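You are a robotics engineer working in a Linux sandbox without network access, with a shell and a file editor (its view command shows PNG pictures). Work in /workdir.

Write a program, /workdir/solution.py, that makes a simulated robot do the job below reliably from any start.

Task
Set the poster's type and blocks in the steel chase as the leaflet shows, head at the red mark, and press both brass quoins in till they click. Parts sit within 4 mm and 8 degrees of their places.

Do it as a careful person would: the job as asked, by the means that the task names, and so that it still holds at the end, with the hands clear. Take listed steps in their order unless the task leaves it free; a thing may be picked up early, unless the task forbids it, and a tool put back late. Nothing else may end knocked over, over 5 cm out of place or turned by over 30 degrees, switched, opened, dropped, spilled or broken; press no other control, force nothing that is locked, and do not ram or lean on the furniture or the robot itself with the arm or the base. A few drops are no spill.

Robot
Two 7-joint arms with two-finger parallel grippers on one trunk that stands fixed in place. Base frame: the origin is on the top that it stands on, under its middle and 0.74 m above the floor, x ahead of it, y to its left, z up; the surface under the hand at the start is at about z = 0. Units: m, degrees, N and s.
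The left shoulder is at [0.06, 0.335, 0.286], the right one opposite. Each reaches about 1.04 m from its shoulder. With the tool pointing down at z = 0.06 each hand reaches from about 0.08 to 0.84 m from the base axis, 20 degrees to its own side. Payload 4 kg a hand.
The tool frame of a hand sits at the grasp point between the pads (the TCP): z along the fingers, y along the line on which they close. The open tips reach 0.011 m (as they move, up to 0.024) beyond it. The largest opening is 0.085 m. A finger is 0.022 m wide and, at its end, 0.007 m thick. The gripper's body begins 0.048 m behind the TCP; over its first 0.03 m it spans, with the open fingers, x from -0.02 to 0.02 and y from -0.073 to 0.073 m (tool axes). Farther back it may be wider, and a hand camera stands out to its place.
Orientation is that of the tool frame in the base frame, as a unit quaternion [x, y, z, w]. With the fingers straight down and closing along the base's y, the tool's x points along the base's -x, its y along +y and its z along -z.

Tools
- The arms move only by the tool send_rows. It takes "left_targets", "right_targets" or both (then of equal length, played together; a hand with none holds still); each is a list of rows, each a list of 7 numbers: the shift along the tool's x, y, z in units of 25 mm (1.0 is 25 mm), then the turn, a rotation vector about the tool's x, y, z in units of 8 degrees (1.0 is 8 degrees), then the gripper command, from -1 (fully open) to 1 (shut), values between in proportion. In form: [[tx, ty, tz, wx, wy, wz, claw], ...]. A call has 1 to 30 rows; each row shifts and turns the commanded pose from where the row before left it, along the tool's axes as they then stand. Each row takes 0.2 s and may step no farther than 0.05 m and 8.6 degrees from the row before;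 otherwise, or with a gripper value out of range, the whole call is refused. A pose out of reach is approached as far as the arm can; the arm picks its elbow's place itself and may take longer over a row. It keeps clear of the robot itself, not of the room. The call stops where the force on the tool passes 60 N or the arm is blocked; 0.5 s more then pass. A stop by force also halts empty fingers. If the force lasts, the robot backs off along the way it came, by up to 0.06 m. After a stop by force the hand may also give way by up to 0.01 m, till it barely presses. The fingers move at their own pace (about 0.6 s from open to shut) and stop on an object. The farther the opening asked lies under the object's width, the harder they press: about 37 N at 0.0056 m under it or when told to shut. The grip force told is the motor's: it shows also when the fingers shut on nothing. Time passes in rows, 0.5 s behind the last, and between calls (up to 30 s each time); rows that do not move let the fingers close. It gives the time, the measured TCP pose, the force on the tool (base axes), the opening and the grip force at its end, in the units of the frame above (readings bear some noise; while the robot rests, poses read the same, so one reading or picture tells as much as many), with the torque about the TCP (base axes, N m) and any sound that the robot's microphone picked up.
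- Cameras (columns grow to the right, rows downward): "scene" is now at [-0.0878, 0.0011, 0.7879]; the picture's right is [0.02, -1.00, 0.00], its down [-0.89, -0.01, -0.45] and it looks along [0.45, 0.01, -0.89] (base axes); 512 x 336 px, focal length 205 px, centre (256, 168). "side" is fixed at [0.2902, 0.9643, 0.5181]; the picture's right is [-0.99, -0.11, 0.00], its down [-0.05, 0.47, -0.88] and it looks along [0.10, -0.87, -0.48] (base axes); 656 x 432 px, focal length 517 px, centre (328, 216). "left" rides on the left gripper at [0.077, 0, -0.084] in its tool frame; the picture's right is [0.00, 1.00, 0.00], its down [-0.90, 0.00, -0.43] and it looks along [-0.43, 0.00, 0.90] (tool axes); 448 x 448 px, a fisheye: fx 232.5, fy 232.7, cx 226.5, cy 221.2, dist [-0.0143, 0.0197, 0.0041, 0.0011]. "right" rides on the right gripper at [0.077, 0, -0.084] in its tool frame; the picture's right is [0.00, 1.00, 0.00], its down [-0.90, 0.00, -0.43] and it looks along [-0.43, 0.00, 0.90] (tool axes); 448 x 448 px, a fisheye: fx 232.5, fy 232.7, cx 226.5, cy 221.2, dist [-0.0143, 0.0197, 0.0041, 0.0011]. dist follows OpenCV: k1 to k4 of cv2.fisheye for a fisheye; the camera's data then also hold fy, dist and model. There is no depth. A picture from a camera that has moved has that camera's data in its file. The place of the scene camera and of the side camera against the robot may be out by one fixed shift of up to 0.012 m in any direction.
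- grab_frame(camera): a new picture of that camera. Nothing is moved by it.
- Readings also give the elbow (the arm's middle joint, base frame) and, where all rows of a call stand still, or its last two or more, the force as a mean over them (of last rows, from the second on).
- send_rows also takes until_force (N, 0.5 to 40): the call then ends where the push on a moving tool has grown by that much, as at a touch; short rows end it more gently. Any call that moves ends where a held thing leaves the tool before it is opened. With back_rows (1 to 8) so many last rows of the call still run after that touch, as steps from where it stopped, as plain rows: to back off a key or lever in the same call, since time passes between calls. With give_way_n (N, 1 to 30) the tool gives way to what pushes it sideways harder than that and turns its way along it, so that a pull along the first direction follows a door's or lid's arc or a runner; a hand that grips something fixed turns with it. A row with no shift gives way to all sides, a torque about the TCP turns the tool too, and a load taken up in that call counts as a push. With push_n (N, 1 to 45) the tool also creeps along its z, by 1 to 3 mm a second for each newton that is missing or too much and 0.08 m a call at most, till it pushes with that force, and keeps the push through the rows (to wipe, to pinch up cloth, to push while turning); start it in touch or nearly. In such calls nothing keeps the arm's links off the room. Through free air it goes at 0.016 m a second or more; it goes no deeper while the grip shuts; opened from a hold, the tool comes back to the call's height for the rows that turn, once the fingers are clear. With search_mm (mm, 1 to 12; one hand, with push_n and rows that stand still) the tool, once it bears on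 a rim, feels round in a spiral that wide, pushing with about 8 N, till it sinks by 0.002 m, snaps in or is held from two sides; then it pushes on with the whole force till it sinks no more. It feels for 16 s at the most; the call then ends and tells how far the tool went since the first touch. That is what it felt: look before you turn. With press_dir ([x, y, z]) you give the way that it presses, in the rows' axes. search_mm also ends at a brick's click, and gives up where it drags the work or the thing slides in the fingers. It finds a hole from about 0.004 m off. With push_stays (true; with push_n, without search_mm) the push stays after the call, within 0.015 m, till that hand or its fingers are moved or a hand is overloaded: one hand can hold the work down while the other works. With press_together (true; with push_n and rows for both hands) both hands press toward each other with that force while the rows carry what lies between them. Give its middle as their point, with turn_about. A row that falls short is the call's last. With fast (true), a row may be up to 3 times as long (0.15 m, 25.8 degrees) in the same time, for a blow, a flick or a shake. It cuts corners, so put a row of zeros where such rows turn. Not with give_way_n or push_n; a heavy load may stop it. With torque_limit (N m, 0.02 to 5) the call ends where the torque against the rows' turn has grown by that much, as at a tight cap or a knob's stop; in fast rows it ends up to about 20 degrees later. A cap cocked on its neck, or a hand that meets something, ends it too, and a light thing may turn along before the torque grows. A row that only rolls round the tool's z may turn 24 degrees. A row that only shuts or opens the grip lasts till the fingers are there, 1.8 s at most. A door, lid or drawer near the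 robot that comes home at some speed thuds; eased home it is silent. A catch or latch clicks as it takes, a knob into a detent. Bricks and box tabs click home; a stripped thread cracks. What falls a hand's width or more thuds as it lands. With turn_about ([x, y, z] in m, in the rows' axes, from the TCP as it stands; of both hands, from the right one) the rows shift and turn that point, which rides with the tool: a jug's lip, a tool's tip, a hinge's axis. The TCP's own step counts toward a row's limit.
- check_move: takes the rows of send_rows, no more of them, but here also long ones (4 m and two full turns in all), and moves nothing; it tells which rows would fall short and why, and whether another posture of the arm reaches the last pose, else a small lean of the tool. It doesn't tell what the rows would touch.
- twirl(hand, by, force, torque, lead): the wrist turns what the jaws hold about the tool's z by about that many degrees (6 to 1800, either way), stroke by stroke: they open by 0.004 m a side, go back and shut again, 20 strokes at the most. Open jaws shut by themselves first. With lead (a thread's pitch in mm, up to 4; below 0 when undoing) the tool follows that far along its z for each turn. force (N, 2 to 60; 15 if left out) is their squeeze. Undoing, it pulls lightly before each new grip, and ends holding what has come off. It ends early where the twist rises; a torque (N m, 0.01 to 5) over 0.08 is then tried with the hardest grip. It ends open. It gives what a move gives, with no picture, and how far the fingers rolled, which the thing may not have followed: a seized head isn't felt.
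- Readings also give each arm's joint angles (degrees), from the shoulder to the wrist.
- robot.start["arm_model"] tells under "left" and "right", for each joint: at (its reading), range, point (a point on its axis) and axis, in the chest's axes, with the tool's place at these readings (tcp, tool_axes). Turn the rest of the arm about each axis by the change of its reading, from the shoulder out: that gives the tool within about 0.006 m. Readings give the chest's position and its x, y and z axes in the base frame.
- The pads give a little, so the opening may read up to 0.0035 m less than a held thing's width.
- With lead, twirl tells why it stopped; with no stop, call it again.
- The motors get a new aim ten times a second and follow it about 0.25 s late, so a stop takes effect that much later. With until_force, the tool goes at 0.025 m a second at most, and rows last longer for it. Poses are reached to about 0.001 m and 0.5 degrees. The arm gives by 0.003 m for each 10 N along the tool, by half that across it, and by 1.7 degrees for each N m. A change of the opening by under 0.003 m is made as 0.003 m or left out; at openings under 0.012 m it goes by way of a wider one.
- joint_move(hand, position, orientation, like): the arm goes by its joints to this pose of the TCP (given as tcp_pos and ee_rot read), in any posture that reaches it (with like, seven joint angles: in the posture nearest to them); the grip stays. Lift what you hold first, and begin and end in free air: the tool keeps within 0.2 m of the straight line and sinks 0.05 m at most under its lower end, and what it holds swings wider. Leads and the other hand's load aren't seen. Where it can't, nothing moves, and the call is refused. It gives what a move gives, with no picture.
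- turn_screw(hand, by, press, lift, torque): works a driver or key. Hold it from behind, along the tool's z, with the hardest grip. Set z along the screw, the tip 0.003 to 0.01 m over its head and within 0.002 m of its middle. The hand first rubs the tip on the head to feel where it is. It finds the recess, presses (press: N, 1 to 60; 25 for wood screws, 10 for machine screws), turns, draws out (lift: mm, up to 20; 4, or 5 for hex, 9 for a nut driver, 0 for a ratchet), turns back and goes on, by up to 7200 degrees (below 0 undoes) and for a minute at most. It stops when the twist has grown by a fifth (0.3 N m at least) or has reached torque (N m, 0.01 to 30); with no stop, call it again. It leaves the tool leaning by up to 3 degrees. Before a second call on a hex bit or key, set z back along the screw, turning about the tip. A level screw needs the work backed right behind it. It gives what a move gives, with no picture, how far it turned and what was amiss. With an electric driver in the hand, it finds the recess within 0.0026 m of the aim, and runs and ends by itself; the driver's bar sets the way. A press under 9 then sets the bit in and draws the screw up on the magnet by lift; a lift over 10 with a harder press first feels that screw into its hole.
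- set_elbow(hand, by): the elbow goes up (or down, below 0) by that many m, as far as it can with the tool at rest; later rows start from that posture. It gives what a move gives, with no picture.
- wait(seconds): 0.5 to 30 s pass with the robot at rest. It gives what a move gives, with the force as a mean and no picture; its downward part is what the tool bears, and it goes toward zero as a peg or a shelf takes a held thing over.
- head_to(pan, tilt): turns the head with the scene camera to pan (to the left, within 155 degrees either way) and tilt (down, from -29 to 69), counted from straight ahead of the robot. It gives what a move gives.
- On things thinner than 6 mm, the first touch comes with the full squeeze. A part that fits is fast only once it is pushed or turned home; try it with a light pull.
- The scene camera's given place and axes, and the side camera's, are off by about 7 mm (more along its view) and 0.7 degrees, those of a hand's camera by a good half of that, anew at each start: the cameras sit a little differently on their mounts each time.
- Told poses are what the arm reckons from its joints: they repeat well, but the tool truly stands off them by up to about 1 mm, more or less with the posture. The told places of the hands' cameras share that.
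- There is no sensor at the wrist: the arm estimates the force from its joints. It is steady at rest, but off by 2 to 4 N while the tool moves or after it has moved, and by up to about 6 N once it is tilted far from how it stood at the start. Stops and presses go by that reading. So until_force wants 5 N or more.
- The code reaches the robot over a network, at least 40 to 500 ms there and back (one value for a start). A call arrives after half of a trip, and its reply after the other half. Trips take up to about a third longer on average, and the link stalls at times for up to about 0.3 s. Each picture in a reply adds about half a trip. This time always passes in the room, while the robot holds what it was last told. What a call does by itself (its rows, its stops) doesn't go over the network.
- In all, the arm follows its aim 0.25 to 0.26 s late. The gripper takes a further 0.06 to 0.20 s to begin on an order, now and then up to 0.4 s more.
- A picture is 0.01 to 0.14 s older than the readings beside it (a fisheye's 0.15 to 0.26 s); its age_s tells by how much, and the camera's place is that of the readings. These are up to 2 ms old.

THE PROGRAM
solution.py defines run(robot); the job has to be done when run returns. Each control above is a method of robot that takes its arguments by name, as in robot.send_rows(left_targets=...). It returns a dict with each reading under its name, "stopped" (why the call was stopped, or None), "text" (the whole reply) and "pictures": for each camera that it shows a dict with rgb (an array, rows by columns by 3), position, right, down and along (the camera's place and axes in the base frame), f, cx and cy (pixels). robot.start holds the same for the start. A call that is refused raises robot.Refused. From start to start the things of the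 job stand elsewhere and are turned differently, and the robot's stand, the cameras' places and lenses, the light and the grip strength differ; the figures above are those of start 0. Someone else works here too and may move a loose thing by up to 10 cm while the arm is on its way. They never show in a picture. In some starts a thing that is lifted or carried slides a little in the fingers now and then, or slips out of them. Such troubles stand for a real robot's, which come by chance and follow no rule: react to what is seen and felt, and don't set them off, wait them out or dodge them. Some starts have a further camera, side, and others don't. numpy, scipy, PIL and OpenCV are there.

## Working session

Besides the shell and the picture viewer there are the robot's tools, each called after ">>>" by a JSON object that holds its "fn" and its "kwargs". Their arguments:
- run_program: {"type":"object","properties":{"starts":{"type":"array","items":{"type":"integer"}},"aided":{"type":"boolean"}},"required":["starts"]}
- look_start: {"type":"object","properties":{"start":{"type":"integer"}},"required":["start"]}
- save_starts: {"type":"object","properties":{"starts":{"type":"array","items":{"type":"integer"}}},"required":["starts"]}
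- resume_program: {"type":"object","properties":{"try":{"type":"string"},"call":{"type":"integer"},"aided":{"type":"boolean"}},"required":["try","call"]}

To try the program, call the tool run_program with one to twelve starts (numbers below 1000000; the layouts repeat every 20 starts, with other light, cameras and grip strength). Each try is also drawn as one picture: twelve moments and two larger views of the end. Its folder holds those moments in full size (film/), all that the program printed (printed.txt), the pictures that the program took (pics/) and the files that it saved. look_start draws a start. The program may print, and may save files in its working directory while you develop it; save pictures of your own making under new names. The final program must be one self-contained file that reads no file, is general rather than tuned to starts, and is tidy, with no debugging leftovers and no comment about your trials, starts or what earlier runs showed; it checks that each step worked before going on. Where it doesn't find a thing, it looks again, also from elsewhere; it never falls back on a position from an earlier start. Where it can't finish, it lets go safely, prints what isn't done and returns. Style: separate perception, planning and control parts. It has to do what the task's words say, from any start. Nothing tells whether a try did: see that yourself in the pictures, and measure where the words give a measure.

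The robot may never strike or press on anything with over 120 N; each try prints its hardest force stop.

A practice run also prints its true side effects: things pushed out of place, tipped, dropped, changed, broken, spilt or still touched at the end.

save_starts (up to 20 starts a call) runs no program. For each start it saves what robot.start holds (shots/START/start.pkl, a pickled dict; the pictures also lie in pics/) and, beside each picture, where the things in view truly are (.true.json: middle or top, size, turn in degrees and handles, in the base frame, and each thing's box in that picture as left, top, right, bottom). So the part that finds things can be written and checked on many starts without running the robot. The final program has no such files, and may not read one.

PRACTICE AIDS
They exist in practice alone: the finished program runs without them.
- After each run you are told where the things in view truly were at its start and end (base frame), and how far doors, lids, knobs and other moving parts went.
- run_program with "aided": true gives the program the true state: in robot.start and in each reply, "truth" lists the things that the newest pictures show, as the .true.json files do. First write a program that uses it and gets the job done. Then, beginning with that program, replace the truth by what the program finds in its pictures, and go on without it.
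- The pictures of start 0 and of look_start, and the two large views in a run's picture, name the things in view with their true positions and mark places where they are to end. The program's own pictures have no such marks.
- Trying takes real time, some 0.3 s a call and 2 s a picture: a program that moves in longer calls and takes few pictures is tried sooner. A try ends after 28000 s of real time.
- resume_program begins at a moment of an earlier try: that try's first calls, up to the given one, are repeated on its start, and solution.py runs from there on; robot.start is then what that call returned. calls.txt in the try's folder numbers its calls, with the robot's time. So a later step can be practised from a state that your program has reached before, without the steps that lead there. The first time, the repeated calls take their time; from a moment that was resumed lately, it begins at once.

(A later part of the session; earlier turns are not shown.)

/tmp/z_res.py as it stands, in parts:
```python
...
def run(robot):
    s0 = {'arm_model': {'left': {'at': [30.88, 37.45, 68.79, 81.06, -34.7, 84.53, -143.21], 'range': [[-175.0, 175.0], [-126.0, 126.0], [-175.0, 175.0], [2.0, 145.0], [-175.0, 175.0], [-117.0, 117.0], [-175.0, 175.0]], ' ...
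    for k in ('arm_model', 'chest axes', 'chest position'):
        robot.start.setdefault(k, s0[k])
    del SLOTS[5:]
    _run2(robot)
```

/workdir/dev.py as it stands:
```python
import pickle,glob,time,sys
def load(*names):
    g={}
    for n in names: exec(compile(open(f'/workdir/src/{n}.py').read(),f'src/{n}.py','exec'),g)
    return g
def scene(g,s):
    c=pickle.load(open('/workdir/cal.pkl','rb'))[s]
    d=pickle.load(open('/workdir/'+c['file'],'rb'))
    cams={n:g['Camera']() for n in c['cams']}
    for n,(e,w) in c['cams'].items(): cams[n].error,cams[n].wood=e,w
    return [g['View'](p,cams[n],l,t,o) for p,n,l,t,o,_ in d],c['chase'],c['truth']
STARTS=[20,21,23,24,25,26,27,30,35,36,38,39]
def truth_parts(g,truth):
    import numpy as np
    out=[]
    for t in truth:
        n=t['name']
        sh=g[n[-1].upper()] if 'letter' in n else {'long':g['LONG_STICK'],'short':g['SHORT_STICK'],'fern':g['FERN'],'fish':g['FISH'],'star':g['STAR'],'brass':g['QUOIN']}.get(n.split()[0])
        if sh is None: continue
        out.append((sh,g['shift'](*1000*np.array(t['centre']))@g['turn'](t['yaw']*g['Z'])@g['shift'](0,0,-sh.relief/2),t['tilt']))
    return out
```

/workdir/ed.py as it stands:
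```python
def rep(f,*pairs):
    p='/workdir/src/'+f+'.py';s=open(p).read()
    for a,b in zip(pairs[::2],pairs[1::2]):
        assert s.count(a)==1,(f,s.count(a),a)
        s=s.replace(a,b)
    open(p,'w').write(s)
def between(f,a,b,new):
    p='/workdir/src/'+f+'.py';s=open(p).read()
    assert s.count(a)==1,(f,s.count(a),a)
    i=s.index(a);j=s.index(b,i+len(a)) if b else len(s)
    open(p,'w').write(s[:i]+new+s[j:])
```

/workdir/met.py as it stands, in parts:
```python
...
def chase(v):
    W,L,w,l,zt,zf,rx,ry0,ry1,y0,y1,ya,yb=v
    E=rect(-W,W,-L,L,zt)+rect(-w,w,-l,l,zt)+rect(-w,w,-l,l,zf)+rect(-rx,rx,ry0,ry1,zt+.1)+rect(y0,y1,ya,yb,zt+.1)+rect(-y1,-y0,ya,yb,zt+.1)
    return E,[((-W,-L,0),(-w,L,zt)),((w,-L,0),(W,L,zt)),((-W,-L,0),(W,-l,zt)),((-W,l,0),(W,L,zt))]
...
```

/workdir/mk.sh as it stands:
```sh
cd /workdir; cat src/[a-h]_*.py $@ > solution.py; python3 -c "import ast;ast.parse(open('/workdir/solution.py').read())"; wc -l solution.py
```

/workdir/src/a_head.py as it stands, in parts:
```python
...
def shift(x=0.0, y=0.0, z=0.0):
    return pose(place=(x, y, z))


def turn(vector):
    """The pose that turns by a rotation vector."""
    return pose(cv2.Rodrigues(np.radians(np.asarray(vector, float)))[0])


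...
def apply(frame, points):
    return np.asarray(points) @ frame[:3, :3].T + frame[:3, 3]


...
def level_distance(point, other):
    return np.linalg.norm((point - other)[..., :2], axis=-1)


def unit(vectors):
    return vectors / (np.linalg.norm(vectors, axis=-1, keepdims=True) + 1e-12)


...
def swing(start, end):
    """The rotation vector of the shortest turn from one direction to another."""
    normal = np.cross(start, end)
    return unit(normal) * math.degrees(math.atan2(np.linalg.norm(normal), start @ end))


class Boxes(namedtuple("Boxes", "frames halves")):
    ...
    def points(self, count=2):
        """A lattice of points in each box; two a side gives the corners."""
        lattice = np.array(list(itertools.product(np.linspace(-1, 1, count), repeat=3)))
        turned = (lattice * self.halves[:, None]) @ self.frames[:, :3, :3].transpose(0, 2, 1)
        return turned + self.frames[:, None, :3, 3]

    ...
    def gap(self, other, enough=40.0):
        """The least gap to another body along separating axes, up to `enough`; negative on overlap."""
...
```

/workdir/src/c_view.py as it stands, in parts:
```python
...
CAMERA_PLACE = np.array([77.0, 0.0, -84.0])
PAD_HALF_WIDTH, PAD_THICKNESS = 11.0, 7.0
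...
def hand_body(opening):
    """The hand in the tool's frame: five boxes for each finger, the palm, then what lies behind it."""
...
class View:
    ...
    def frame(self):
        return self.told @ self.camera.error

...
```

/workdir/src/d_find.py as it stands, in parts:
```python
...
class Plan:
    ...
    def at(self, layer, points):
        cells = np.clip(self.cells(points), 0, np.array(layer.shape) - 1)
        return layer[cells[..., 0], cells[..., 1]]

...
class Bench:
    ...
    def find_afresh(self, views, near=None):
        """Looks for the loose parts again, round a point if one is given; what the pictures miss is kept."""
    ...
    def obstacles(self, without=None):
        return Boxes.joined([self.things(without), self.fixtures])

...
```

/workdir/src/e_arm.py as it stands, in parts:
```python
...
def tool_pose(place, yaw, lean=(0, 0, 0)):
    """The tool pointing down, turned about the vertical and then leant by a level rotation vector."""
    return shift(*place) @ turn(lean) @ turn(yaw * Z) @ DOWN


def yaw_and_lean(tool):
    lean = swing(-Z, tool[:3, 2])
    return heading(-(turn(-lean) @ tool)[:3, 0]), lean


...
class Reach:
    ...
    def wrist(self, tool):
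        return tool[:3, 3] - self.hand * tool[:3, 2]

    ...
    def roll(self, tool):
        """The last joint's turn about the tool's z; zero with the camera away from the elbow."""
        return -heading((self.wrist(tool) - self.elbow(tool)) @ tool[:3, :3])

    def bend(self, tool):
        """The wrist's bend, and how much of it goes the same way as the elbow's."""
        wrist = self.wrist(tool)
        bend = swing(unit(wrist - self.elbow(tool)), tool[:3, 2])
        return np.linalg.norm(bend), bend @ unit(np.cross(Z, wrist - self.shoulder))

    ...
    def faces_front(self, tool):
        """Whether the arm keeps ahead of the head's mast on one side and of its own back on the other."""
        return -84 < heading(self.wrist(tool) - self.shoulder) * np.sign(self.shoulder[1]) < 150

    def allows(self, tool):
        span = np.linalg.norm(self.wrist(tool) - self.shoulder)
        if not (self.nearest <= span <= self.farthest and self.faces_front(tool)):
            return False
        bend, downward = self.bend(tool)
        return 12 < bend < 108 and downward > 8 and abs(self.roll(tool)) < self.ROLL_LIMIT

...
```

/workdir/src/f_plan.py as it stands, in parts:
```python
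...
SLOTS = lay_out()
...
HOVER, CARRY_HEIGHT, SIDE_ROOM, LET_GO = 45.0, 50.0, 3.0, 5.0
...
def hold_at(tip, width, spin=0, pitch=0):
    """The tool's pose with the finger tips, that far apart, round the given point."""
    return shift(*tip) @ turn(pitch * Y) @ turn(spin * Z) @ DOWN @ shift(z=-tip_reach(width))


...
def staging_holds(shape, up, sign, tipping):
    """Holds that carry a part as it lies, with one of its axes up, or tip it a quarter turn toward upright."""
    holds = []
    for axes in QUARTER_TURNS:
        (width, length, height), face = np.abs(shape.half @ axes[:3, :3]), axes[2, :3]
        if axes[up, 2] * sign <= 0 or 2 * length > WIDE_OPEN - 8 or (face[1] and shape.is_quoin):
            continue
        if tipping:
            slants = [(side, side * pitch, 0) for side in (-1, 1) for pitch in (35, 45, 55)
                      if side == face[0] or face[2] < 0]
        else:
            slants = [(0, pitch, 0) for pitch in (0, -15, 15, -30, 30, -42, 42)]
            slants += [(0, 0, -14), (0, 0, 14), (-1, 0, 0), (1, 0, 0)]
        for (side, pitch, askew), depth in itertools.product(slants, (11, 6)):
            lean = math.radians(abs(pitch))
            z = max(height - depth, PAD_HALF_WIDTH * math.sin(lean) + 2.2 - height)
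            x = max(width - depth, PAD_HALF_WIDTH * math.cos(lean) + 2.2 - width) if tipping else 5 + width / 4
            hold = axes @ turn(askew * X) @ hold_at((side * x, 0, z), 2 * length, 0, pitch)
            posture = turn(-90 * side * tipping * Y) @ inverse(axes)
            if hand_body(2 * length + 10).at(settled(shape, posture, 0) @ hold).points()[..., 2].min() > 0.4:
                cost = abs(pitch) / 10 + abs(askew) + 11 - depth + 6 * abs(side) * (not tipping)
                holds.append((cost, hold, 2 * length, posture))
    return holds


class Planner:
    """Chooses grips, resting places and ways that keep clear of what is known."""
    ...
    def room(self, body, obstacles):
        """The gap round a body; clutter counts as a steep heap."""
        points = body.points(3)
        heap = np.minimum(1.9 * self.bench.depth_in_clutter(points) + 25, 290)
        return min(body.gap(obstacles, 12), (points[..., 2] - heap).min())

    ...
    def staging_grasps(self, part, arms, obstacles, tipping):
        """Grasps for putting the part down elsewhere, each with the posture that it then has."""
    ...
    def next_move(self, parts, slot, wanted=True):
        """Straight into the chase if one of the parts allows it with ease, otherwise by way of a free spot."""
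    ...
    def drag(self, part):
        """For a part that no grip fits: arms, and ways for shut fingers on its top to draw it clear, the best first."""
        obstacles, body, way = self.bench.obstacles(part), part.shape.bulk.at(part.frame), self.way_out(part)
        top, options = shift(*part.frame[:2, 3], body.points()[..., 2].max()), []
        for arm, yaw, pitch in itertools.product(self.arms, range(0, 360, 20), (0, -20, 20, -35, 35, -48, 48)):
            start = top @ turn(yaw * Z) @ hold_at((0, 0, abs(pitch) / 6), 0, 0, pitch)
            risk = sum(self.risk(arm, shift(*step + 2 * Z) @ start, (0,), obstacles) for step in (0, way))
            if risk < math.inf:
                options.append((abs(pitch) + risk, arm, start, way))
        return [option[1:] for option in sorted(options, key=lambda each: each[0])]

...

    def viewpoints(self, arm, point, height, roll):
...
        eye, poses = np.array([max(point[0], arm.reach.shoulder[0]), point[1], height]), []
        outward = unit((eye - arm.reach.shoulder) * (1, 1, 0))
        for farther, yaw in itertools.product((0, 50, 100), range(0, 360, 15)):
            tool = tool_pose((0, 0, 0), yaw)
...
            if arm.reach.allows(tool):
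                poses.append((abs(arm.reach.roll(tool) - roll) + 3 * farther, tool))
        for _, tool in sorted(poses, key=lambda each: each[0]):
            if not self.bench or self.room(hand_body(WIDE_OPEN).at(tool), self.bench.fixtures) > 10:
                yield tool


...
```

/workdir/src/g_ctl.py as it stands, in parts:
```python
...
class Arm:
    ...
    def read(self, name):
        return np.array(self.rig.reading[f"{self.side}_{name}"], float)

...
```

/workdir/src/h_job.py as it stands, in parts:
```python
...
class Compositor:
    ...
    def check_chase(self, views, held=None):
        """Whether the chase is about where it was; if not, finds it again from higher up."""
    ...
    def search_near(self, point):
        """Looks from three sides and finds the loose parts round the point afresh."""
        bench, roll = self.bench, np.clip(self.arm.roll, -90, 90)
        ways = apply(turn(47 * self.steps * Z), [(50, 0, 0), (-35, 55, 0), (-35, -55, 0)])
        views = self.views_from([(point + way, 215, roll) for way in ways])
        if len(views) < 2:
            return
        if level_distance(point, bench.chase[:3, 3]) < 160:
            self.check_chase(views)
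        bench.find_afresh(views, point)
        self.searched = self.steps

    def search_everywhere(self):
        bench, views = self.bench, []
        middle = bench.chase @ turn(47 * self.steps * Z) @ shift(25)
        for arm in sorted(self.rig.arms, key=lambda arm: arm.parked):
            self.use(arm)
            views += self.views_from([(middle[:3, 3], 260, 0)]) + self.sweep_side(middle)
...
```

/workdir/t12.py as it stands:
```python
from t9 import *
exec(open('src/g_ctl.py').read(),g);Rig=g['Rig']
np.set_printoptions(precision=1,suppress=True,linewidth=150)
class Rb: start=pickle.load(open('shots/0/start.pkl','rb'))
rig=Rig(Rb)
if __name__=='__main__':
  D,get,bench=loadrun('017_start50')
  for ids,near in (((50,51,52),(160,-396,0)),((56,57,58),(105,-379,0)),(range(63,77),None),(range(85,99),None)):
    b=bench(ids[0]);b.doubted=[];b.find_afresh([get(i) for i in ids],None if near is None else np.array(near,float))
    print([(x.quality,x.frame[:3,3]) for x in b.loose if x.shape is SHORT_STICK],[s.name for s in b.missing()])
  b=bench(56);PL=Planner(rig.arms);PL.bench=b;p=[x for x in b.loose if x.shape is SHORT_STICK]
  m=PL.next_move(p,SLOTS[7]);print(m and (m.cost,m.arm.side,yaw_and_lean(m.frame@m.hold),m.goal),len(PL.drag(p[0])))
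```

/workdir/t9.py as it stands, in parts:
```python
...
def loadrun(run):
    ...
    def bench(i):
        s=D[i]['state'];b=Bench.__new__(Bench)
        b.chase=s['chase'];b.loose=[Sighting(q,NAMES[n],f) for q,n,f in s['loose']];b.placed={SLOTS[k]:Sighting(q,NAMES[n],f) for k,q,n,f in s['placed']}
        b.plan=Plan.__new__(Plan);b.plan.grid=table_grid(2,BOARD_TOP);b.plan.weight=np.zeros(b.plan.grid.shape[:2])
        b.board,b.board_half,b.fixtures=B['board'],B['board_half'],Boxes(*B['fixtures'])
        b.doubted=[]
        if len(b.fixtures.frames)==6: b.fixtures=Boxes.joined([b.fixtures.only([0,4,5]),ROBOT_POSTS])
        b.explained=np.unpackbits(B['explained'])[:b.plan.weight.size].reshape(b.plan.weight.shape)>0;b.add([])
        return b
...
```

```bash
cd /workdir && sed -n 60,125p runs/030_start139/calls.txt | awk '{printf "%s %s %s | ", $1,$2,$4}'; cat > t35.py <<'E'
from t33 import *
D,get,bench=loadrun('030_start139');print(len(D),[(x['call'],x['state']['arm'],x['tool'][:3,3].round().tolist()) for x in D[19:26]])
b=bench(19);PL=Planner(rig.arms);PL.bench=b;p=next(x for x in b.loose if x.shape is I);slot=SLOTS[2];print(p.frame)
for a in rig.arms: a.aim=a.rest
for tip in (True,False):
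  t0=time.time();gs=list(PL.staging_grasps(p,rig.arms,b.obstacles(p),tip));print(tip,[(round(m.cost),m.arm.side) for m,_ in gs],time.time()-t0)
t0=time.time();m=PL.next_move([p],slot);print(m and m.cost,time.time()-t0)
from PIL import Image
Image.fromarray(np.hstack([D[i]['picture']['rgb'] for i in (19,20,21,22)])).save('/tmp/v.png')
E
python3 t35.py
```

```text
60 106.6 grab_frame | 61 107.1 check_move | 62 109.8 send_rows | 63 110.1 grab_frame | 64 130.4 check_move | 65 133.2 send_rows | 66 133.6 grab_frame | 67 137.5 send_rows | 68 139.4 send_rows | 69 139.7 check_move | 70 145.0 send_rows | 71 145.3 grab_frame | 72 146.8 send_rows | 73 150.2 send_rows | 74 152.1 send_rows | 75 153.6 send_rows | 76 155.1 send_rows | 77 157.9 set_elbow | 78 158.2 check_move | 79 159.9 send_rows | 80 163.0 send_rows | 81 164.3 send_rows | 82 164.7 check_move | 83 167.1 send_rows | 84 167.5 grab_frame | 85 167.9 check_move | 86 169.9 send_rows | 87 170.2 grab_frame | 88 171.1 check_move | 89 174.0 send_rows | 90 174.3 grab_frame | 91 178.2 send_rows | 92 180.2 send_rows | 93 180.5 check_move | 94 183.4 send_rows | 95 183.7 grab_frame | 96 185.3 send_rows | 97 188.8 send_rows | 98 190.2 send_rows | 99 191.4 send_rows | 100 192.9 send_rows | 101 193.2 check_move | 102 194.9 send_rows | 103 197.9 send_rows | 104 199.1 send_rows | 105 199.4 check_move | 106 201.9 send_rows | 107 202.2 grab_frame | 108 202.7 check_move | 109 204.5 send_rows | 110 204.9 grab_frame | 111 206.4 check_move | 112 210.4 send_rows | 113 210.7 grab_frame | 114 211.3 check_move | 115 217.8 send_rows | 116 218.2 grab_frame | 117 218.8 check_move | 118 223.4 send_rows | 119 227.8 send_rows | 120 228.2 grab_frame | 121 228.8 check_move | 122 231.8 send_rows | 123 232.2 grab_frame | 124 234.8 check_move | 125 240.2 send_rows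 | 45 [(65, 'left', [130.0, 115.0, 132.0]), (71, 'left', [129.0, 123.0, 130.0]), (85, 'right', [117.0, 122.0, 131.0]), (89, 'right', [116.0, 138.0, 131.0]), (92, 'right', [117.0, 146.0, 131.0]), (95, 'right', [117.0, 138.0, 131.0]), (98, 'right', [117.0, 124.0, 132.0])]
[[  0.9   0.5   0.    2. ]
 [ -0.5   0.9  -0.  241.8]
 [ -0.    0.    1.   10. ]
 [  0.    0.    0.    1. ]]
True [] 0.0007755756378173828
False [] 0.037206411361694336
None 0.14155936241149902
```

View /tmp/v.png

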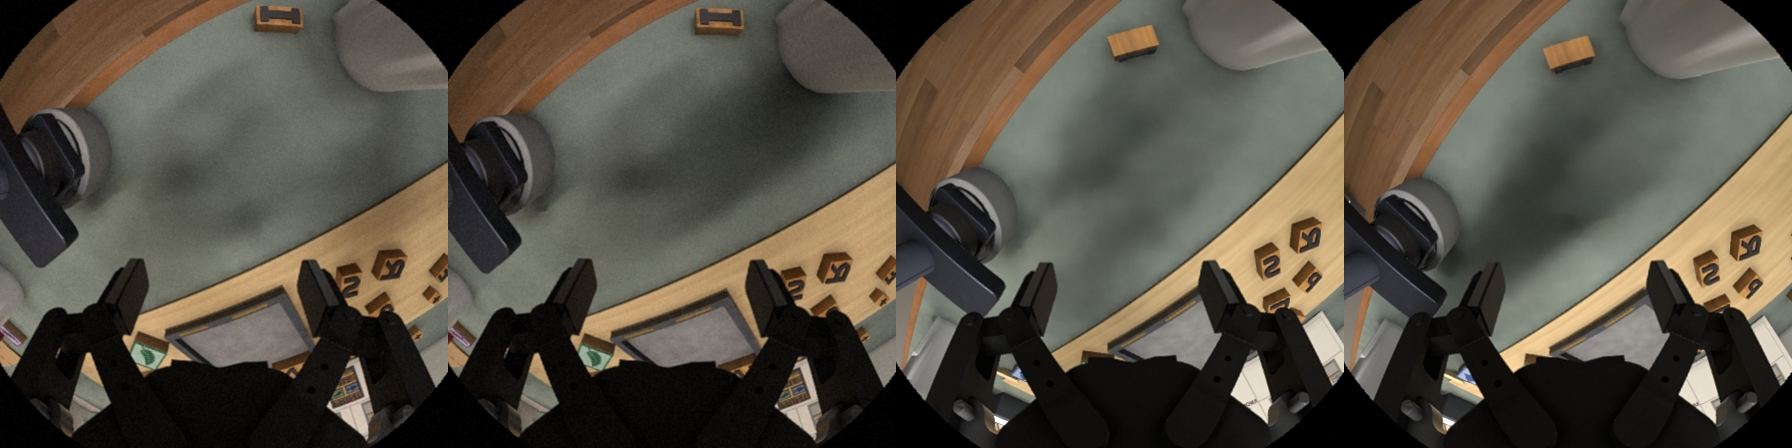

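```bash
cd /workdir && cat > t36.py <<'E'
from t33 import *
D,get,bench=loadrun('030_start139')
b=bench(19);PL=Planner(rig.arms);PL.bench=b;p=next(x for x in b.loose if x.shape is I);slot=SLOTS[2]
ob=b.obstacles(p)
for cost,hold,width,post in staging_holds(I,2,1.0,False):
    t=p.frame@hold
    for a in rig.arms:
        if a.reach.faces_front(t) and a.reach.wrist(t)[0]>60:
            h=t@shift(z=-HOVER)
            print(a.side,round(width),a.reach.wrist(t),'span',round(np.linalg.norm(a.reach.wrist(t)-a.reach.shoulder)),'bend',np.array(a.reach.bend(t)),'roll',round(a.reach.roll(t)),a.reach.allows(t),a.reach.allows(h),round(PL.room(hand_body(width+8).at(t),ob),1),round(hand_body(width+8).at(t).gap(ob,12),1),round(PL.room(hand_body(width+8).at(h),ob),1))
import matplotlib
E
python3 t36.py 2>&1 | grep -v Traceback | awk 'NR%2==1' | head -40; sed -n '/^def table_grid/,/^def find_parts/p' src/*.py | head -90
```

```text
left 40 [ 77.8 201.2 329.9] span 142 bend [ 17.9 -13.1] roll 85 False False -15.9 -15.9 -14.6
left 40 [148.4 163.4 296.7] span 194 bend [18.8  8.9] roll 29 False False -7.0 -7.0 3.6
left 40 [148.4 163.4 301.7] span 194 bend [19.6 10.5] roll 25 False False -7.0 -7.0 3.6
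left 40 [198.  136.9 256.4] span 243 bend [30.1 23.9] roll 13 False True 0.3 0.3 12.0
left 40 [198.  136.9 260.9] span 243 bend [30.8 24.8] roll 12 False True 0.3 0.3 12.0
left 40 [ 77.8 201.2 329.9] span 142 bend [ 17.9 -13.1] roll -95 False False -20.2 -20.2 -24.9
left 40 [148.4 163.4 296.7] span 194 bend [18.8  8.9] roll -151 False False -20.3 -20.3 -13.6
left 40 [148.4 163.4 301.7] span 194 bend [19.6 10.5] roll -155 False False -22.3 -22.3 -13.6
left 40 [198.  136.9 256.4] span 243 bend [30.1 23.9] roll -167 False False -0.2 -0.2 6.2
left 40 [198.  136.9 260.9] span 243 bend [30.8 24.8] roll -168 False False -2.0 -2.0 6.2
left 19 [ 80.9 389.  298.1] span 59 bend [ 48.  -47.8] roll 9 False False -85.2 -85.2 -90.4
left 19 [107.5 438.7 257.7] span 117 bend [ 32.9 -32.8] roll 6 False False -81.6 -81.6 -73.4
left 19 [ 74.1 203.2 337.8] span 143 bend [ 15.6 -10.5] roll 168 False False -17.6 -17.6 -14.9
left 19 [ 80.9 389.  303.1] span 60 bend [ 43.3 -43.2] roll -170 False False -85.2 -85.2 -91.7
left 19 [107.5 438.7 262.1] span 116 bend [ 32. -32.] roll -174 False False -81.6 -81.6 -73.4
  File "/workdir/t36.py", line 11, in <module>
ModuleNotFoundError: No module named 'matplotlib'
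def table_grid(cell, height):
    """Points over the table top: rows run along x and columns along y."""
    x, y = np.meshgrid(np.arange(0, 760, cell), np.arange(-800, 800, cell), indexing="ij")
    return np.stack([x, y, np.full(x.shape, height)], axis=-1).astype(float)


def chase_looks(image):
    """Brightness and two hues, which tell wood, steel and the red mark apart in any light."""
    red, green, blue = np.moveaxis(np.log(np.maximum(image, 0) + 12), -1, 0)
    return np.stack([0.3 * green, 1.5 * (red - green), 1.5 * (green - blue)], axis=-1).astype(np.float32)


def spot_chase(view):
    """The chase's rough pose anywhere in the view and how like it the picture is there (up to 1)."""
    cell, span = 4, 39
    grid = table_grid(cell, BOARD_TOP - CHASE.foot + CHASE.rim)
    plan = chase_looks(view.sample(view.project(grid), cv2.GaussianBlur(view.image, (0, 0), 0.6)))
    drawing = np.full((8 * span + 1, 8 * span + 1, 3), (190, 155, 105), np.float32)
    (x, y), (far_x, far_y) = CHASE.inner, CHASE.outer
    patches = [((-far_x, far_x, -far_y, far_y), (65, 62, 62)), ((-x, x, -y, y), (140, 133, 128)),
               (CHASE.head_mark, (200, 65, 55))] + [(mark, (190, 150, 70)) for mark in CHASE.quoin_marks]
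    for patch, colour in patches:
        left, right, low, high = np.round(np.array(patch) + cell * span).astype(int)
        drawing[left:right, low:high] = colour
    drawing, best = chase_looks(cv2.GaussianBlur(drawing, (0, 0), 2.5)), (-1, None)
    for yaw in range(0, 360, 5):
        warp = cv2.getRotationMatrix2D((cell * span, cell * span), yaw, 1) / cell
        template = cv2.warpAffine(drawing, warp, (2 * span + 1,) * 2, borderMode=cv2.BORDER_REPLICATE)[5:-5, 5:-5]
        _, likeness, _, (column, row) = cv2.minMaxLoc(cv2.matchTemplate(plan, template, cv2.TM_CCOEFF_NORMED))
        if likeness > best[0]:
            best = likeness, shift(*grid[row + span - 5, column + span - 5] - CHASE.rim * Z) @ turn(yaw * Z)
    return best[1], best[0]


def wood_colour(views, chase):
    """The colour of the board round the chase."""
    x, y = CHASE.outer + 22
    ring = apply(chase, bundled(outline_edges(rectangle(-x, x, -y, y), CHASE.foot, CHASE.foot, 4)).points)
    seen = [view.sample(view.project(ring[None]))[0][view.shows(view.project(ring))] for view in views]
    logs = np.log(np.maximum(np.concatenate(seen), 1))
    level = logs.mean(1, keepdims=True)
    unclipped = logs[:, 0] <= max(math.log(215), np.percentile(logs[:, 0], 15))
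    red, green, blue = np.exp(np.median((logs - level)[unclipped], axis=0) + np.median(level))
    return np.array([max(red, 1.17 * green) if red > 245 else red, green, blue], np.float32)


def calibrate(camera, views, chase):
    """Finds how a hand camera sits from its pictures of the chase and of its own open fingers.

    Returns the chase's pose."""
    pads, first = OpenPads(), views[0]
    blend = View.__new__(View)
    blend.__dict__.update(first.__dict__, image=sum(view.image for view in views) / len(views),
                          open=np.ones_like(first.open))

    def pad_match(place):
        camera.error = shift(*place)
        matches = match_edges(pads, first.tool, blend, 4)
        return (matches.weight * np.exp(-(matches.miss / 3) ** 2)).sum()

    sideways = np.arange(-6, 6.1, 1.5)
    camera.error = shift(*max(itertools.product(sideways, sideways, np.arange(-15, 15.1, 3)), key=pad_match))
    slack = np.array([3, 3, 6, 0.5, 0.5, 0.5, 30, 30, 0.5, 0.1, 0.1, 10])

    def adjust(frame, pictures, reaches):
        level = frame
        for reach in reaches:
            matches = [match_edges(pads, first.tool, blend, reach)]
            rows = [np.hstack([-leverage(matches[0], blend.frame), np.zeros((len(matches[0].miss), 6))])]
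            for view in pictures:
                found = match_edges(CHASE, frame, view, reach)
                matches.append(found._replace(weight=0.2 * found.weight))
                rows.append(np.hstack([-leverage(found, view.frame), leverage(found, frame)]))
            drift = np.concatenate([offset(np.eye(4), camera.error), offset(level, frame)])
            step = robust_step(rows, matches, drift, slack, reach / 3)
            camera.error, frame = nudged(camera.error, step[:6]), nudged(frame, step[6:])
        return frame

    adjust(chase, [], (4, 3, 2))
    return adjust(snap_chase(chase, first), views, (4, 4, 3, 3, 2, 2, 2))


def snap_chase(guess, view):
    """The chase's exact pose from a guess that may be a finger's breadth out."""
    slack = (20, 20, 0.1, 0.02, 0.02, 10)
    fits = [fit_edges(CHASE, guess @ shift(x, y), [view], slack, reaches=(8, 6, 4, 2))
            for x, y in itertools.product((-16, -8, 0, 8, 16), repeat=2)]
    return max(fits, key=lambda frame: edge_support(CHASE, frame, [view])[0])
```

```bash
cd /workdir && grep -n "table_grid\|\.grid\|CELL" src/*.py; sed -n '/^class Plan/,/^ROBOT_POSTS/p' src/d_find.py; grep -n "CAMERA_PLACE" src/*.py
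```

```text
src/c_view.py:189:def table_grid(cell, height):
src/c_view.py:204:    grid = table_grid(cell, BOARD_TOP - CHASE.foot + CHASE.rim)
src/d_find.py:211:    CELL = 2
src/d_find.py:214:        self.grid = table_grid(self.CELL, height)
src/d_find.py:217:            pixels = view.project(self.grid).astype(np.float32)
src/d_find.py:218:            steepness = (view.eye[2] - height) / np.linalg.norm(view.eye - self.grid, axis=2)
src/d_find.py:227:        return np.round((points[..., :2] - self.grid[0, 0, :2]) / self.CELL).astype(np.int32)
src/d_find.py:241:        reach = int(np.hypot(*half) / self.CELL) + 14
src/d_find.py:242:        x, y = self.CELL * np.mgrid[-reach:reach + 1, -reach:reach + 1]
src/d_find.py:255:            ends, sides = (np.maximum(1 - np.abs(a) / self.CELL, 0) * (b < 0) for a, b in (beyond, beyond[::-1]))
src/d_find.py:264:        return [shift(*self.grid[peak]) @ turn(best_yaw[peak] * Z) for peak in peaks[:60]]
src/d_find.py:278:    allowed = True if near is None else level_distance(plan.grid, near) < 150
src/d_find.py:314:    wood = plan.grid[patches == patches[tuple(plan.cells(chase[:3, 3]))]]
src/d_find.py:334:    table = ((plan.at(plan.materials[..., TABLE], points) > 0.5) & (points[..., 0] < plan.grid[-1, 0, 0])).sum(1)
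src/d_find.py:352:                          | (self.plan.grid[..., 0] < 100))
src/d_find.py:361:        self.clutter = Plan.CELL * (ndimage.distance_transform_edt(clutter) - ndimage.distance_transform_edt(~clutter))
class Plan:
    """Several pictures merged into a map of what shows at one height over the table."""

    CELL = 2

    def __init__(self, views, height):
        self.grid = table_grid(self.CELL, height)
        self.materials = self.edges = self.weight = 0
        for view in views:
            pixels = view.project(self.grid).astype(np.float32)
            steepness = (view.eye[2] - height) / np.linalg.norm(view.eye - self.grid, axis=2)
            weight = (view.shows(pixels) * (steepness > 0.5) * steepness ** 4).astype(np.float32)
            self.materials += weight[..., None] * cv2.remap(materials(view), pixels, None, cv2.INTER_NEAREST)
            self.edges += weight * edge_field(view.sample(pixels), 1.0)
            self.weight += weight
        self.materials /= 100 * (self.weight[..., None] + 0.02)
        self.edges /= self.weight + 0.02

    def cells(self, points):
        return np.round((points[..., :2] - self.grid[0, 0, :2]) / self.CELL).astype(np.int32)

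    def at(self, layer, points):
        cells = np.clip(self.cells(points), 0, np.array(layer.shape) - 1)
        return layer[cells[..., 0], cells[..., 1]]

    def covered(self, boxes, margin):
        mask = np.zeros(self.weight.shape, np.uint8)
        for corners in Boxes(boxes.frames, boxes.halves + margin).points():
            cv2.fillConvexPoly(mask, cv2.convexHull(self.cells(corners)[:, ::-1]), 1)
        return mask > 0

    def rectangles(self, half, kinds, allowed, known):
        """Poses of free-lying rectangles of the given materials, the most convincing first."""
        reach = int(np.hypot(*half) / self.CELL) + 14
        x, y = self.CELL * np.mgrid[-reach:reach + 1, -reach:reach + 1]
        stuff = np.minimum(self.materials[..., kinds].sum(2), 4 * cv2.blur(self.materials[..., kinds[0]], (11, 11)))
        if PALE not in kinds:
            disc = cv2.getStructuringElement(cv2.MORPH_ELLIPSE, (min(half) + 18,) * 2)
            too_large = cv2.erode(np.uint8(cv2.blur(stuff, (7, 7)) > 0.35), disc)
            allowed = allowed & (cv2.dilate(too_large, disc, iterations=2) == 0)
        ground = np.maximum(self.materials[..., [TABLE, PAPER, PALE]].sum(2),
                            self.covered(Boxes.joined([known, ROBOT_POSTS]), 6))
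        best = best_yaw = 0
        for yaw in np.radians(np.arange(0, 180, min(15, 260 / max(half)))):
            local = (x + 1j * y) * np.exp(-1j * yaw)
            beyond = np.abs(local.real) - half[0], np.abs(local.imag) - half[1]
            inside, ring = np.maximum(*beyond) < 0, np.abs(np.maximum(*beyond) - 17) < 3
            ends, sides = (np.maximum(1 - np.abs(a) / self.CELL, 0) * (b < 0) for a, b in (beyond, beyond[::-1]))
            course = (self.edges * np.complex64(np.exp(2j * yaw))).real.copy()
            outlined = np.maximum(cv2.filter2D(course, -1, (ends - sides) / (ends + sides).sum()), 0)
            free = np.clip(2.5 * cv2.filter2D(ground, -1, ring / ring.sum()) - 1, 0, 1)
            filled = cv2.filter2D(stuff, -1, inside / inside.sum())
            score = allowed * free * filled * (outlined + 0.3 * (PALE not in kinds))
            best, best_yaw = np.maximum(best, score), np.where(score > best, math.degrees(yaw), best_yaw)
        peaks = np.argwhere((best == ndimage.maximum_filter(best, 11)) & (best > 0.12))
        peaks = sorted(map(tuple, peaks), key=lambda peak: -best[peak])
        return [shift(*self.grid[peak]) @ turn(best_yaw[peak] * Z) for peak in peaks[:60]]


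# Shapes that look alike from above, with the half size and materials of what shows.
FAMILIES = [((FISH,), (36, 27), [BLUE, GLARE]), ((FERN,), (36, 27), [GREEN, GLARE]),
            ((T, N, I, R, P, E, L, A, S, STAR), (13, 20), [BROWN, INK]), ((QUOIN,), (22, 9), [BRASS, GLARE]),
            ((LONG_STICK,), (79, 7), [PALE]), ((SHORT_STICK,), (7, 27), [PALE]), ((FISH, FERN), (32, 14), [BROWN])]


def find_parts(wanted, views, known, near=None, ground=4.0):
    """Sightings of the wanted shapes, clear of the known boxes and, if given, near a point.

    Where two things might be the same part, the one that shows its face is believed."""
    plan, wanted, found = Plan(views, ground + 17), list(wanted), []
    allowed = True if near is None else level_distance(plan.grid, near) < 150
    for family, half, kinds in FAMILIES:
        shapes = [shape for shape in family if shape in wanted]
        if not shapes:
            continue
        sightings, misses, standing = [], 0, known.only(known.halves[:, 2] > 3)
        count, taken = sum(shape in family for shape in wanted), plan.covered(standing, 0) & (ground < 12)
        for guess in plan.rectangles(half, kinds, allowed & ~taken, known):
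            nearest = best_views(views, guess[:3, 3])
            if count and misses < 5 and len(nearest) > 1 and not taken[tuple(plan.cells(guess[:3, 3]))]:
                here = identify(shapes, guess, nearest, known, ground)
                best = max(here, key=lambda sighting: sighting.quality)
                sightings += [(each.quality + 0.1 * best.frame[2, 2], each) for each in here]
                count, misses = count - (best.quality > SURE), misses + (best.quality < CREDIBLE)
                taken |= plan.covered(best.shape.solid.at(best.frame), 2) & (best.quality > CREDIBLE)
        for _, sighting in sorted(sightings, key=lambda each: -each[0]):
            body = sighting.shape.solid.at(sighting.frame)
            borne = body.gap(known) < 4 or body.points()[..., 2].min() < BOARD_TOP + 9
            if sighting.quality > CREDIBLE and sighting.shape in wanted and borne and body.gap(known) > -3:
                wanted.remove(sighting.shape)
                found.append(sighting)
                known = Boxes.joined([known, body])
    return found


# ---- What is known of the bench ----

ROBOT_POSTS = Boxes.joined([Boxes.post(0, 0, 55, 0, 800)] + [Boxes.post(60, y, 47, 0, 200) for y in (-335, 335)])
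src/c_view.py:6:CAMERA_PLACE = np.array([77.0, 0.0, -84.0])
src/f_plan.py:317:        if unit(apply(hover, CAMERA_PLACE) - middle)[2] > 0.6:
src/f_plan.py:340:            tool = shift(*eye + farther * outward - apply(tool, CAMERA_PLACE)) @ tool
src/t_survey.py:17:            t=tool_pose((0,0,0),yaw);t=shift(*(np.array([pt[0],pt[1],h])-apply(t,CAMERA_PLACE)))@t
```

```bash
cd /workdir && python3 - <<'E'
from ed import *
rep('c_view','np.arange(0, 760, cell)','np.arange(-40, 760, cell)',
 'CAMERA_PLACE = np.array([77.0, 0.0, -84.0])','CAMERA_PLACE, CAMERA_AXIS = np.array([77.0, 0.0, -84.0]), np.array([-0.43, 0.0, 0.9])')
between('f_plan','    def viewpoints(self','        for _, tool in sorted(poses', '''    def viewpoints(self, arm, point, height, roll):
        """Tool poses that put the camera over or near the point, those nearest the given wrist roll first."""
        above, poses = np.array([max(point[0], arm.reach.shoulder[0]), point[1], height]), []
        outward = unit((above - arm.reach.shoulder) * (1, 1, 0))
        for (farther, way), yaw in itertools.product([(0, X), *itertools.product((50, 100), (outward, X))],
                                                     range(0, 360, 15)):
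            eye = above + farther * way
            tool = tool_pose(eye, yaw) @ shift(*-CAMERA_PLACE)
            if arm.reach.allows(tool):
                squint = np.linalg.norm(swing(tool[:3, :3] @ CAMERA_AXIS, point * (1, 1, 0) - eye))
                poses.append((abs(arm.reach.roll(tool) - roll) + 3 * farther + 20 * max(squint - 40, 0), tool))
''')
rep('f_plan','for pitch in (0, -15, 15, -30, 30, -42, 42)]','for pitch in (0, -15, 15, -30, 30, -42, 42, -53, 53)]',
'''        top, options = shift(*part.frame[:2, 3], body.points()[..., 2].max()), []
''','''        top, options = shift(*part.frame[:2, 3] - 3 * unit(way[:2]), body.points()[..., 2].max()), []
''',
'''            start = top @ turn(yaw * Z) @ hold_at((0, 0, abs(pitch) / 6), 0, 0, pitch)
''','''            start = top @ turn(yaw * Z) @ hold_at(0 * Z, 0, 0, pitch) @ shift(np.sign(pitch) * PAD_HALF_WIDTH)
''')
rep('h_job','''        if len(views) < 2:
            return
        if level_distance(point, bench.chase[:3, 3]) < 160:
            self.check_chase(views)
        bench.find_afresh(views, point)
        self.searched = self.steps
''','''        self.searched = self.steps
        if len(views) < 2:
            return
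        if level_distance(point, bench.chase[:3, 3]) < 160:
            self.check_chase(views)
        bench.find_afresh(views, point)
''')
t=open('t9.py').read()
t=t.replace("b.explained=np.unpackbits(B['explained'])[:b.plan.weight.size].reshape(b.plan.weight.shape)>0;","e=np.unpackbits(B['explained']).reshape(-1,800)>0;b.explained=np.vstack([np.ones((400-len(e),800),bool),e]);")
open('t9.py','w').write(t)
E
cat > t37.py <<'E'
from t33 import *
D,get,bench=loadrun('030_start139')
b=bench(19);PL=Planner(rig.arms);PL.bench=b;p=next(x for x in b.loose if x.shape is I);slot=SLOTS[2]
for a in rig.arms: a.aim=a.rest
t0=time.time();m=PL.next_move([p],slot);print(m and (m.cost,m.arm.side,yaw_and_lean(m.frame@m.hold),m.goal[:3,3]),time.time()-t0)
for a,s,w in PL.drag(p)[:4]:
    P_=hand_body(0).at(s).points().reshape(-1,3);print(a.side,P_[P_[:,2]<P_[:,2].min()+.1].mean(0),w)
for a in rig.arms:
  for pt in ((2,242),(52,242),(-33,297),(-33,187),(10,100),(-30,60),(120,300),(90,0),(100,-380),(400,50)):
    t0=time.time();v=list(itertools.islice(PL.viewpoints(a,np.array([*pt,10.]),215,0),12))
    print(a.side,pt,len(v),v and (apply(v[0],CAMERA_PLACE),round(np.linalg.norm(swing(v[0][:3,:3]@CAMERA_AXIS,np.array([*pt,0])-apply(v[0],CAMERA_PLACE))))),round(time.time()-t0,2))
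E
python3 t37.py
```

```text
(np.float64(72.3490239762773), 'right', (-28.17804041939732, array([25. , 46.7, -0. ])), array([ 489.9, -321.5,   16.6])) 0.2660515308380127
left [ -0.6 243.3  23. ] [ 21.7 -12.5   0. ]
left [ -0.6 243.3  23. ] [ 21.7 -12.5   0. ]
right [ -0.6 243.3  23. ] [ 21.7 -12.5   0. ]
right [ -0.6 243.3  23. ] [ 21.7 -12.5   0. ]
left (2, 242) 4 (array([ 60., 192., 215.]), 44) 0.01
left (52, 242) 4 (array([ 60., 192., 215.]), 38) 0.01
left (-33, 297) 1 (array([ 60., 197., 215.]), 58) 0.0
left (-33, 187) 12 (array([ 60., 187., 215.]), 42) 0.01
left (10, 100) 12 (array([ 60., 100., 215.]), 38) 0.02
left (-30, 60) 12 (array([110.,  60., 215.]), 46) 0.02
left (120, 300) 12 (array([220., 300., 215.]), 40) 0.01
left (90, 0) 12 (array([ 90.,   0., 215.]), 26) 0.02
left (100, -380) 2 (array([ 200., -380.,  215.]), 43) 0.01
left (400, 50) 12 (array([400.,  50., 215.]), 26) 0.03
right (2, 242) 12 (array([162.9, 242. , 215. ]), 38) 0.02
right (52, 242) 12 (array([162.9, 242. , 215. ]), 31) 0.02
right (-33, 297) 0 [] 0.02
right (-33, 187) 12 (array([ 62.9, 187. , 215. ]), 46) 0.02
right (10, 100) 12 (array([ 62.9, 100. , 215. ]), 38) 0.02
right (-30, 60) 12 (array([ 62.9, 110. , 215. ]), 45) 0.02
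right (120, 300) 9 (array([220., 300., 215.]), 30) 0.02
right (90, 0) 12 (array([ 90.,   0., 215.]), 26) 0.02
right (100, -380) 5 (array([ 163.4, -457.3,  215. ]), 45) 0.01
right (400, 50) 12 (array([400.,  50., 215.]), 26) 0.03
```

```bash
cd /workdir && sh mk.sh src/z_dev.py /tmp/z_res.py; (timeout 550 python3 t33.py 3 140 > /tmp/a1.txt 2>&1 &) ; timeout 550 python3 t33.py 2 140; sleep 15; cat /tmp/a1.txt
```

```text
2184 solution.py
True DR letter R [ 20.  243.6] 170 gap 27
True DDL letter S [-4.8 76.7] 82 gap 5
True DDDR letter R [ 25.5 249.7] -78 gap 16
True DDR letter S [ 12.5 210.3] -70 gap 51
True DDL letter S [-13.9 143.8] -29 gap 62
True DL letter R [ 41.  105.1] -29 gap 33
True DL letter I [ 63.7 261. ] 76 gap 13
Counter({(True, False): 133, (True, True): 7}) 105.20402956008911
True DL letter S [49.2 65. ] 159 gap 2
True DR letter I [ 27.1 257.4] 81 gap 23
True DR letter R [ 82.5 253.4] 160 gap 10
True DDL letter S [32.9 76.8] 156 gap 4
True DR letter I [  3.3 185.1] -65 gap 77
True DL letter S [40.2 70. ] 67 gap 7
True DDDR letter I [  0.1 262.1] 1 gap 26
True DR short stick [ 130.  -330.5] -34 gap 2
True DDDL letter S [ 3.4 77.1] 65 gap 1
True DL letter I [ 76.1 259.1] -179 gap 9
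True DL letter S [ 14.7 105.5] -7 gap 29
True DR letter R [ 99.7 245.8] -46 gap 27
True DL letter I [ 56.7 261.8] -169 gap 5
True DL letter S [ 23. 196.] 44 gap 63
True DDR letter R [ 17.7 206.7] -63 gap 49
Counter({(True, False): 125, (True, True): 15}) 94.96596384048462
```

>>> {"fn": "resume_program", "kwargs": {"try": "028_start139", "call": 200}}

```text
start 139: the program ran to its end; ended at 718 s after 179 calls; force stops 0; side effects: none; picture: runs/031_start139/film.png
truly, at the start (base frame, m): steel chase middle [0.37, 0.03, 0.014], turned -90.0 degrees; wood letter p middle [0.392, 0.24, 0.018], turned 13.0 degrees; wood letter r middle [0.309, 0.263, 0.018], turned -30.0 degrees; wood letter i middle [0.067, 0.212, 0.012], turned 151.0 degrees; wood letter n middle [0.465, 0.255, 0.018], turned -97.0 degrees; wood letter t middle [0.468, 0.46, 0.018], turned 39.0 degrees; long spacing stick middle [0.48, -0.18, 0.013], turned -89.0 degrees; fern picture block middle [0.289, -0.124, 0.018], turned -57.0 degrees; short spacing stick middle [0.211, -0.34, 0.011], turned -57.0 degrees; fish picture block middle [0.222, -0.253, 0.018], turned 98.0 degrees; long spacing stick middle [0.422, -0.18, 0.013], turned -92.0 degrees; star ornament middle [0.455, 0.353, 0.018], turned -57.0 degrees; wood letter s middle [0.297, 0.199, 0.018], turned -110.0 degrees; wood letter a middle [0.475, 0.183, 0.018], turned -71.0 degrees; wood letter l middle [0.388, 0.178, 0.018], turned 156.0 degrees; wood letter e middle [0.393, 0.369, 0.018], turned 26.0 degrees
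truly, at the end (base frame, m): steel chase middle [0.37, 0.03, 0.014], turned -90.0 degrees; wood letter p middle [0.448, -0.034, 0.022], turned -90.0 degrees; wood letter r middle [0.447, 0.001, 0.022], turned -90.0 degrees; wood letter i middle [0.447, 0.029, 0.022], turned 90.0 degrees; wood letter n middle [0.448, 0.058, 0.022], turned -90.0 degrees; wood letter t middle [0.448, 0.094, 0.022], turned -90.0 degrees; long spacing stick middle [0.48, -0.18, 0.013], turned -89.0 degrees; fern picture block middle [0.289, -0.124, 0.018], turned -57.0 degrees; short spacing stick middle [0.211, -0.34, 0.011], turned -57.0 degrees; fish picture block middle [0.222, -0.253, 0.018], turned 98.0 degrees; long spacing stick middle [0.422, -0.18, 0.013], turned -92.0 degrees; star ornament middle [0.455, 0.353, 0.018], turned -57.0 degrees; wood letter s middle [0.297, 0.199, 0.018], turned -110.0 degrees; wood letter a middle [0.475, 0.183, 0.018], turned -71.0 degrees; wood letter l middle [0.388, 0.178, 0.018], turned 156.0 degrees; wood letter e middle [0.393, 0.369, 0.018], turned 26.0 degrees
The forme is set and both quoins have clicked.
```

```bash
cd /workdir && awk '/SEATED.*letter N/{f=1} f{print} /SEATED.*letter I/{exit}' runs/031_start139/log.txt | cut -c1-160; cat > /tmp/z_drag.py <<'E'

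_nm = Planner.next_move
Planner.next_move = lambda s, parts, *a: None if parts[0].frame[0, 3] < 55 else _nm(s, parts, *a)
E
sed -i 's/del SLOTS\[5:\]/del SLOTS[3:]/' /tmp/z_res.py; sh mk.sh src/z_dev.py /tmp/z_res.py /tmp/z_drag.py
```

```text
483 SEATED # 61 letter N [-0.6, 0.4, 0.1, 0.0, 0.0, 0.0] steps 1 cpu 35 MB 293
522   recheck v 19 letter I (0.65, [0.1, 0.2, 0.8, -0.4, 0.2, -0.0])
522 PICK # 67 letter I right cost 120.0 at [2.0, 241.0, 9.0] lean 53.0 roll -59.0 goal [490.0, -321.0, 16.0]
526   creep [-0.3, 0.7, -2.5] F [-3.0, 1.0, 0.0]
528   width -0.1 err [-0.3, 0.9, -2.7, -0.2, -0.1, -0.2]
535   inhand v 20 (0.81, [2.9, 0.0, 2.9, 0.1, 0.4, 0.0])
539   creep [0.1, 0.6, -0.2] F [-2.0, -1.0, 0.0]
545   recheck v 21 letter I (0.67, [0.0, 0.2, -2.3, 179.8, 0.1, 0.4])
549   elbow 0.103
556   inspect v 22 letter I ('LOST', [0.49, 0.3])
566 find v 25 3 of 3 [('letter I', 0.84, [491.0, -322.0, 17.0], 1.0), ('quoin', 0.88, [491.0, -415.0, 12.0], 0.0), ('quoin', 0.93, [414.0, -363.0, 15.0], -0.0)]
575   recheck v 26 letter I (0.93, [-1.1, 0.4, 0.1, -0.0, -0.1, 0.1])
575 PICK # 95 letter I right cost 8.5 at [491.0, -323.0, 16.0] lean 0.0 roll -98.0 goal False
580   creep [-0.0, -0.0, 0.1] F [-0.0, 0.0, 1.0]
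582   width -0.1 err [-0.1, 0.2, -0.2, 0.1, -0.2, 0.2]
586   inhand v 27 (0.94, [0.2, 0.1, 0.1, 0.0, 0.4, -0.0])
586   chase [369.2, 29.6, 10.3] -90.04 0.92 
591   creep [-0.9, -0.6, 0.5] F [1.0, 0.0, -1.0]
594   push 0 from [0.6, -12.6, 0.1, 0.0, 0.0, -0.2]
600   creep [0.2, 0.3, -0.5] F [-1.0, 1.0, -0.0]
607   chase [369.2, 29.6, 10.3] -90.12 0.85 
607   inspect v 29 letter I (0.79, [0.8, -0.7, 0.3, 0.1, 0.2, 0.5])
607 SEATED # 115 letter I [0.7, -0.7, 0.3, 0.1, 0.2, 0.6] steps 6 cpu 42 MB 358
2187 solution.py
```

>>> {"fn": "resume_program", "kwargs": {"try": "028_start139", "call": 200}}

```text
start 139: the program ran to its end; ended at 736 s after 177 calls; force stops 0; side effects: none; picture: runs/032_start139/film.png
truly, at the start (base frame, m): steel chase middle [0.37, 0.03, 0.014], turned -90.0 degrees; wood letter p middle [0.392, 0.24, 0.018], turned 13.0 degrees; wood letter r middle [0.309, 0.263, 0.018], turned -30.0 degrees; wood letter i middle [0.067, 0.212, 0.012], turned 151.0 degrees; wood letter n middle [0.465, 0.255, 0.018], turned -97.0 degrees; wood letter t middle [0.468, 0.46, 0.018], turned 39.0 degrees; long spacing stick middle [0.48, -0.18, 0.013], turned -89.0 degrees; fern picture block middle [0.289, -0.124, 0.018], turned -57.0 degrees; short spacing stick middle [0.211, -0.34, 0.011], turned -57.0 degrees; fish picture block middle [0.222, -0.253, 0.018], turned 98.0 degrees; long spacing stick middle [0.422, -0.18, 0.013], turned -92.0 degrees; star ornament middle [0.455, 0.353, 0.018], turned -57.0 degrees; wood letter s middle [0.297, 0.199, 0.018], turned -110.0 degrees; wood letter a middle [0.475, 0.183, 0.018], turned -71.0 degrees; wood letter l middle [0.388, 0.178, 0.018], turned 156.0 degrees; wood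 letter e middle [0.393, 0.369, 0.018], turned 26.0 degrees
truly, at the end (base frame, m): steel chase middle [0.37, 0.03, 0.014], turned -90.0 degrees; wood letter p middle [0.392, 0.24, 0.018], turned 13.0 degrees; wood letter r middle [0.309, 0.263, 0.018], turned -30.0 degrees; wood letter i middle [0.448, 0.029, 0.022], turned -90.0 degrees; wood letter n middle [0.448, 0.058, 0.022], turned -90.0 degrees; wood letter t middle [0.448, 0.094, 0.022], turned -90.0 degrees; long spacing stick middle [0.48, -0.18, 0.013], turned -89.0 degrees; fern picture block middle [0.289, -0.124, 0.018], turned -57.0 degrees; short spacing stick middle [0.211, -0.34, 0.011], turned -57.0 degrees; fish picture block middle [0.222, -0.253, 0.018], turned 98.0 degrees; long spacing stick middle [0.422, -0.18, 0.013], turned -92.0 degrees; star ornament middle [0.455, 0.353, 0.018], turned -57.0 degrees; wood letter s middle [0.297, 0.199, 0.018], turned -110.0 degrees; wood letter a middle [0.475, 0.183, 0.018], turned -71.0 degrees; wood letter l middle [0.388, 0.178, 0.018], turned 156.0 degrees; wood letter e middle [0.393, 0.369, 0.018], turned 26.0 degrees
The forme is set and both quoins have clicked.
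```

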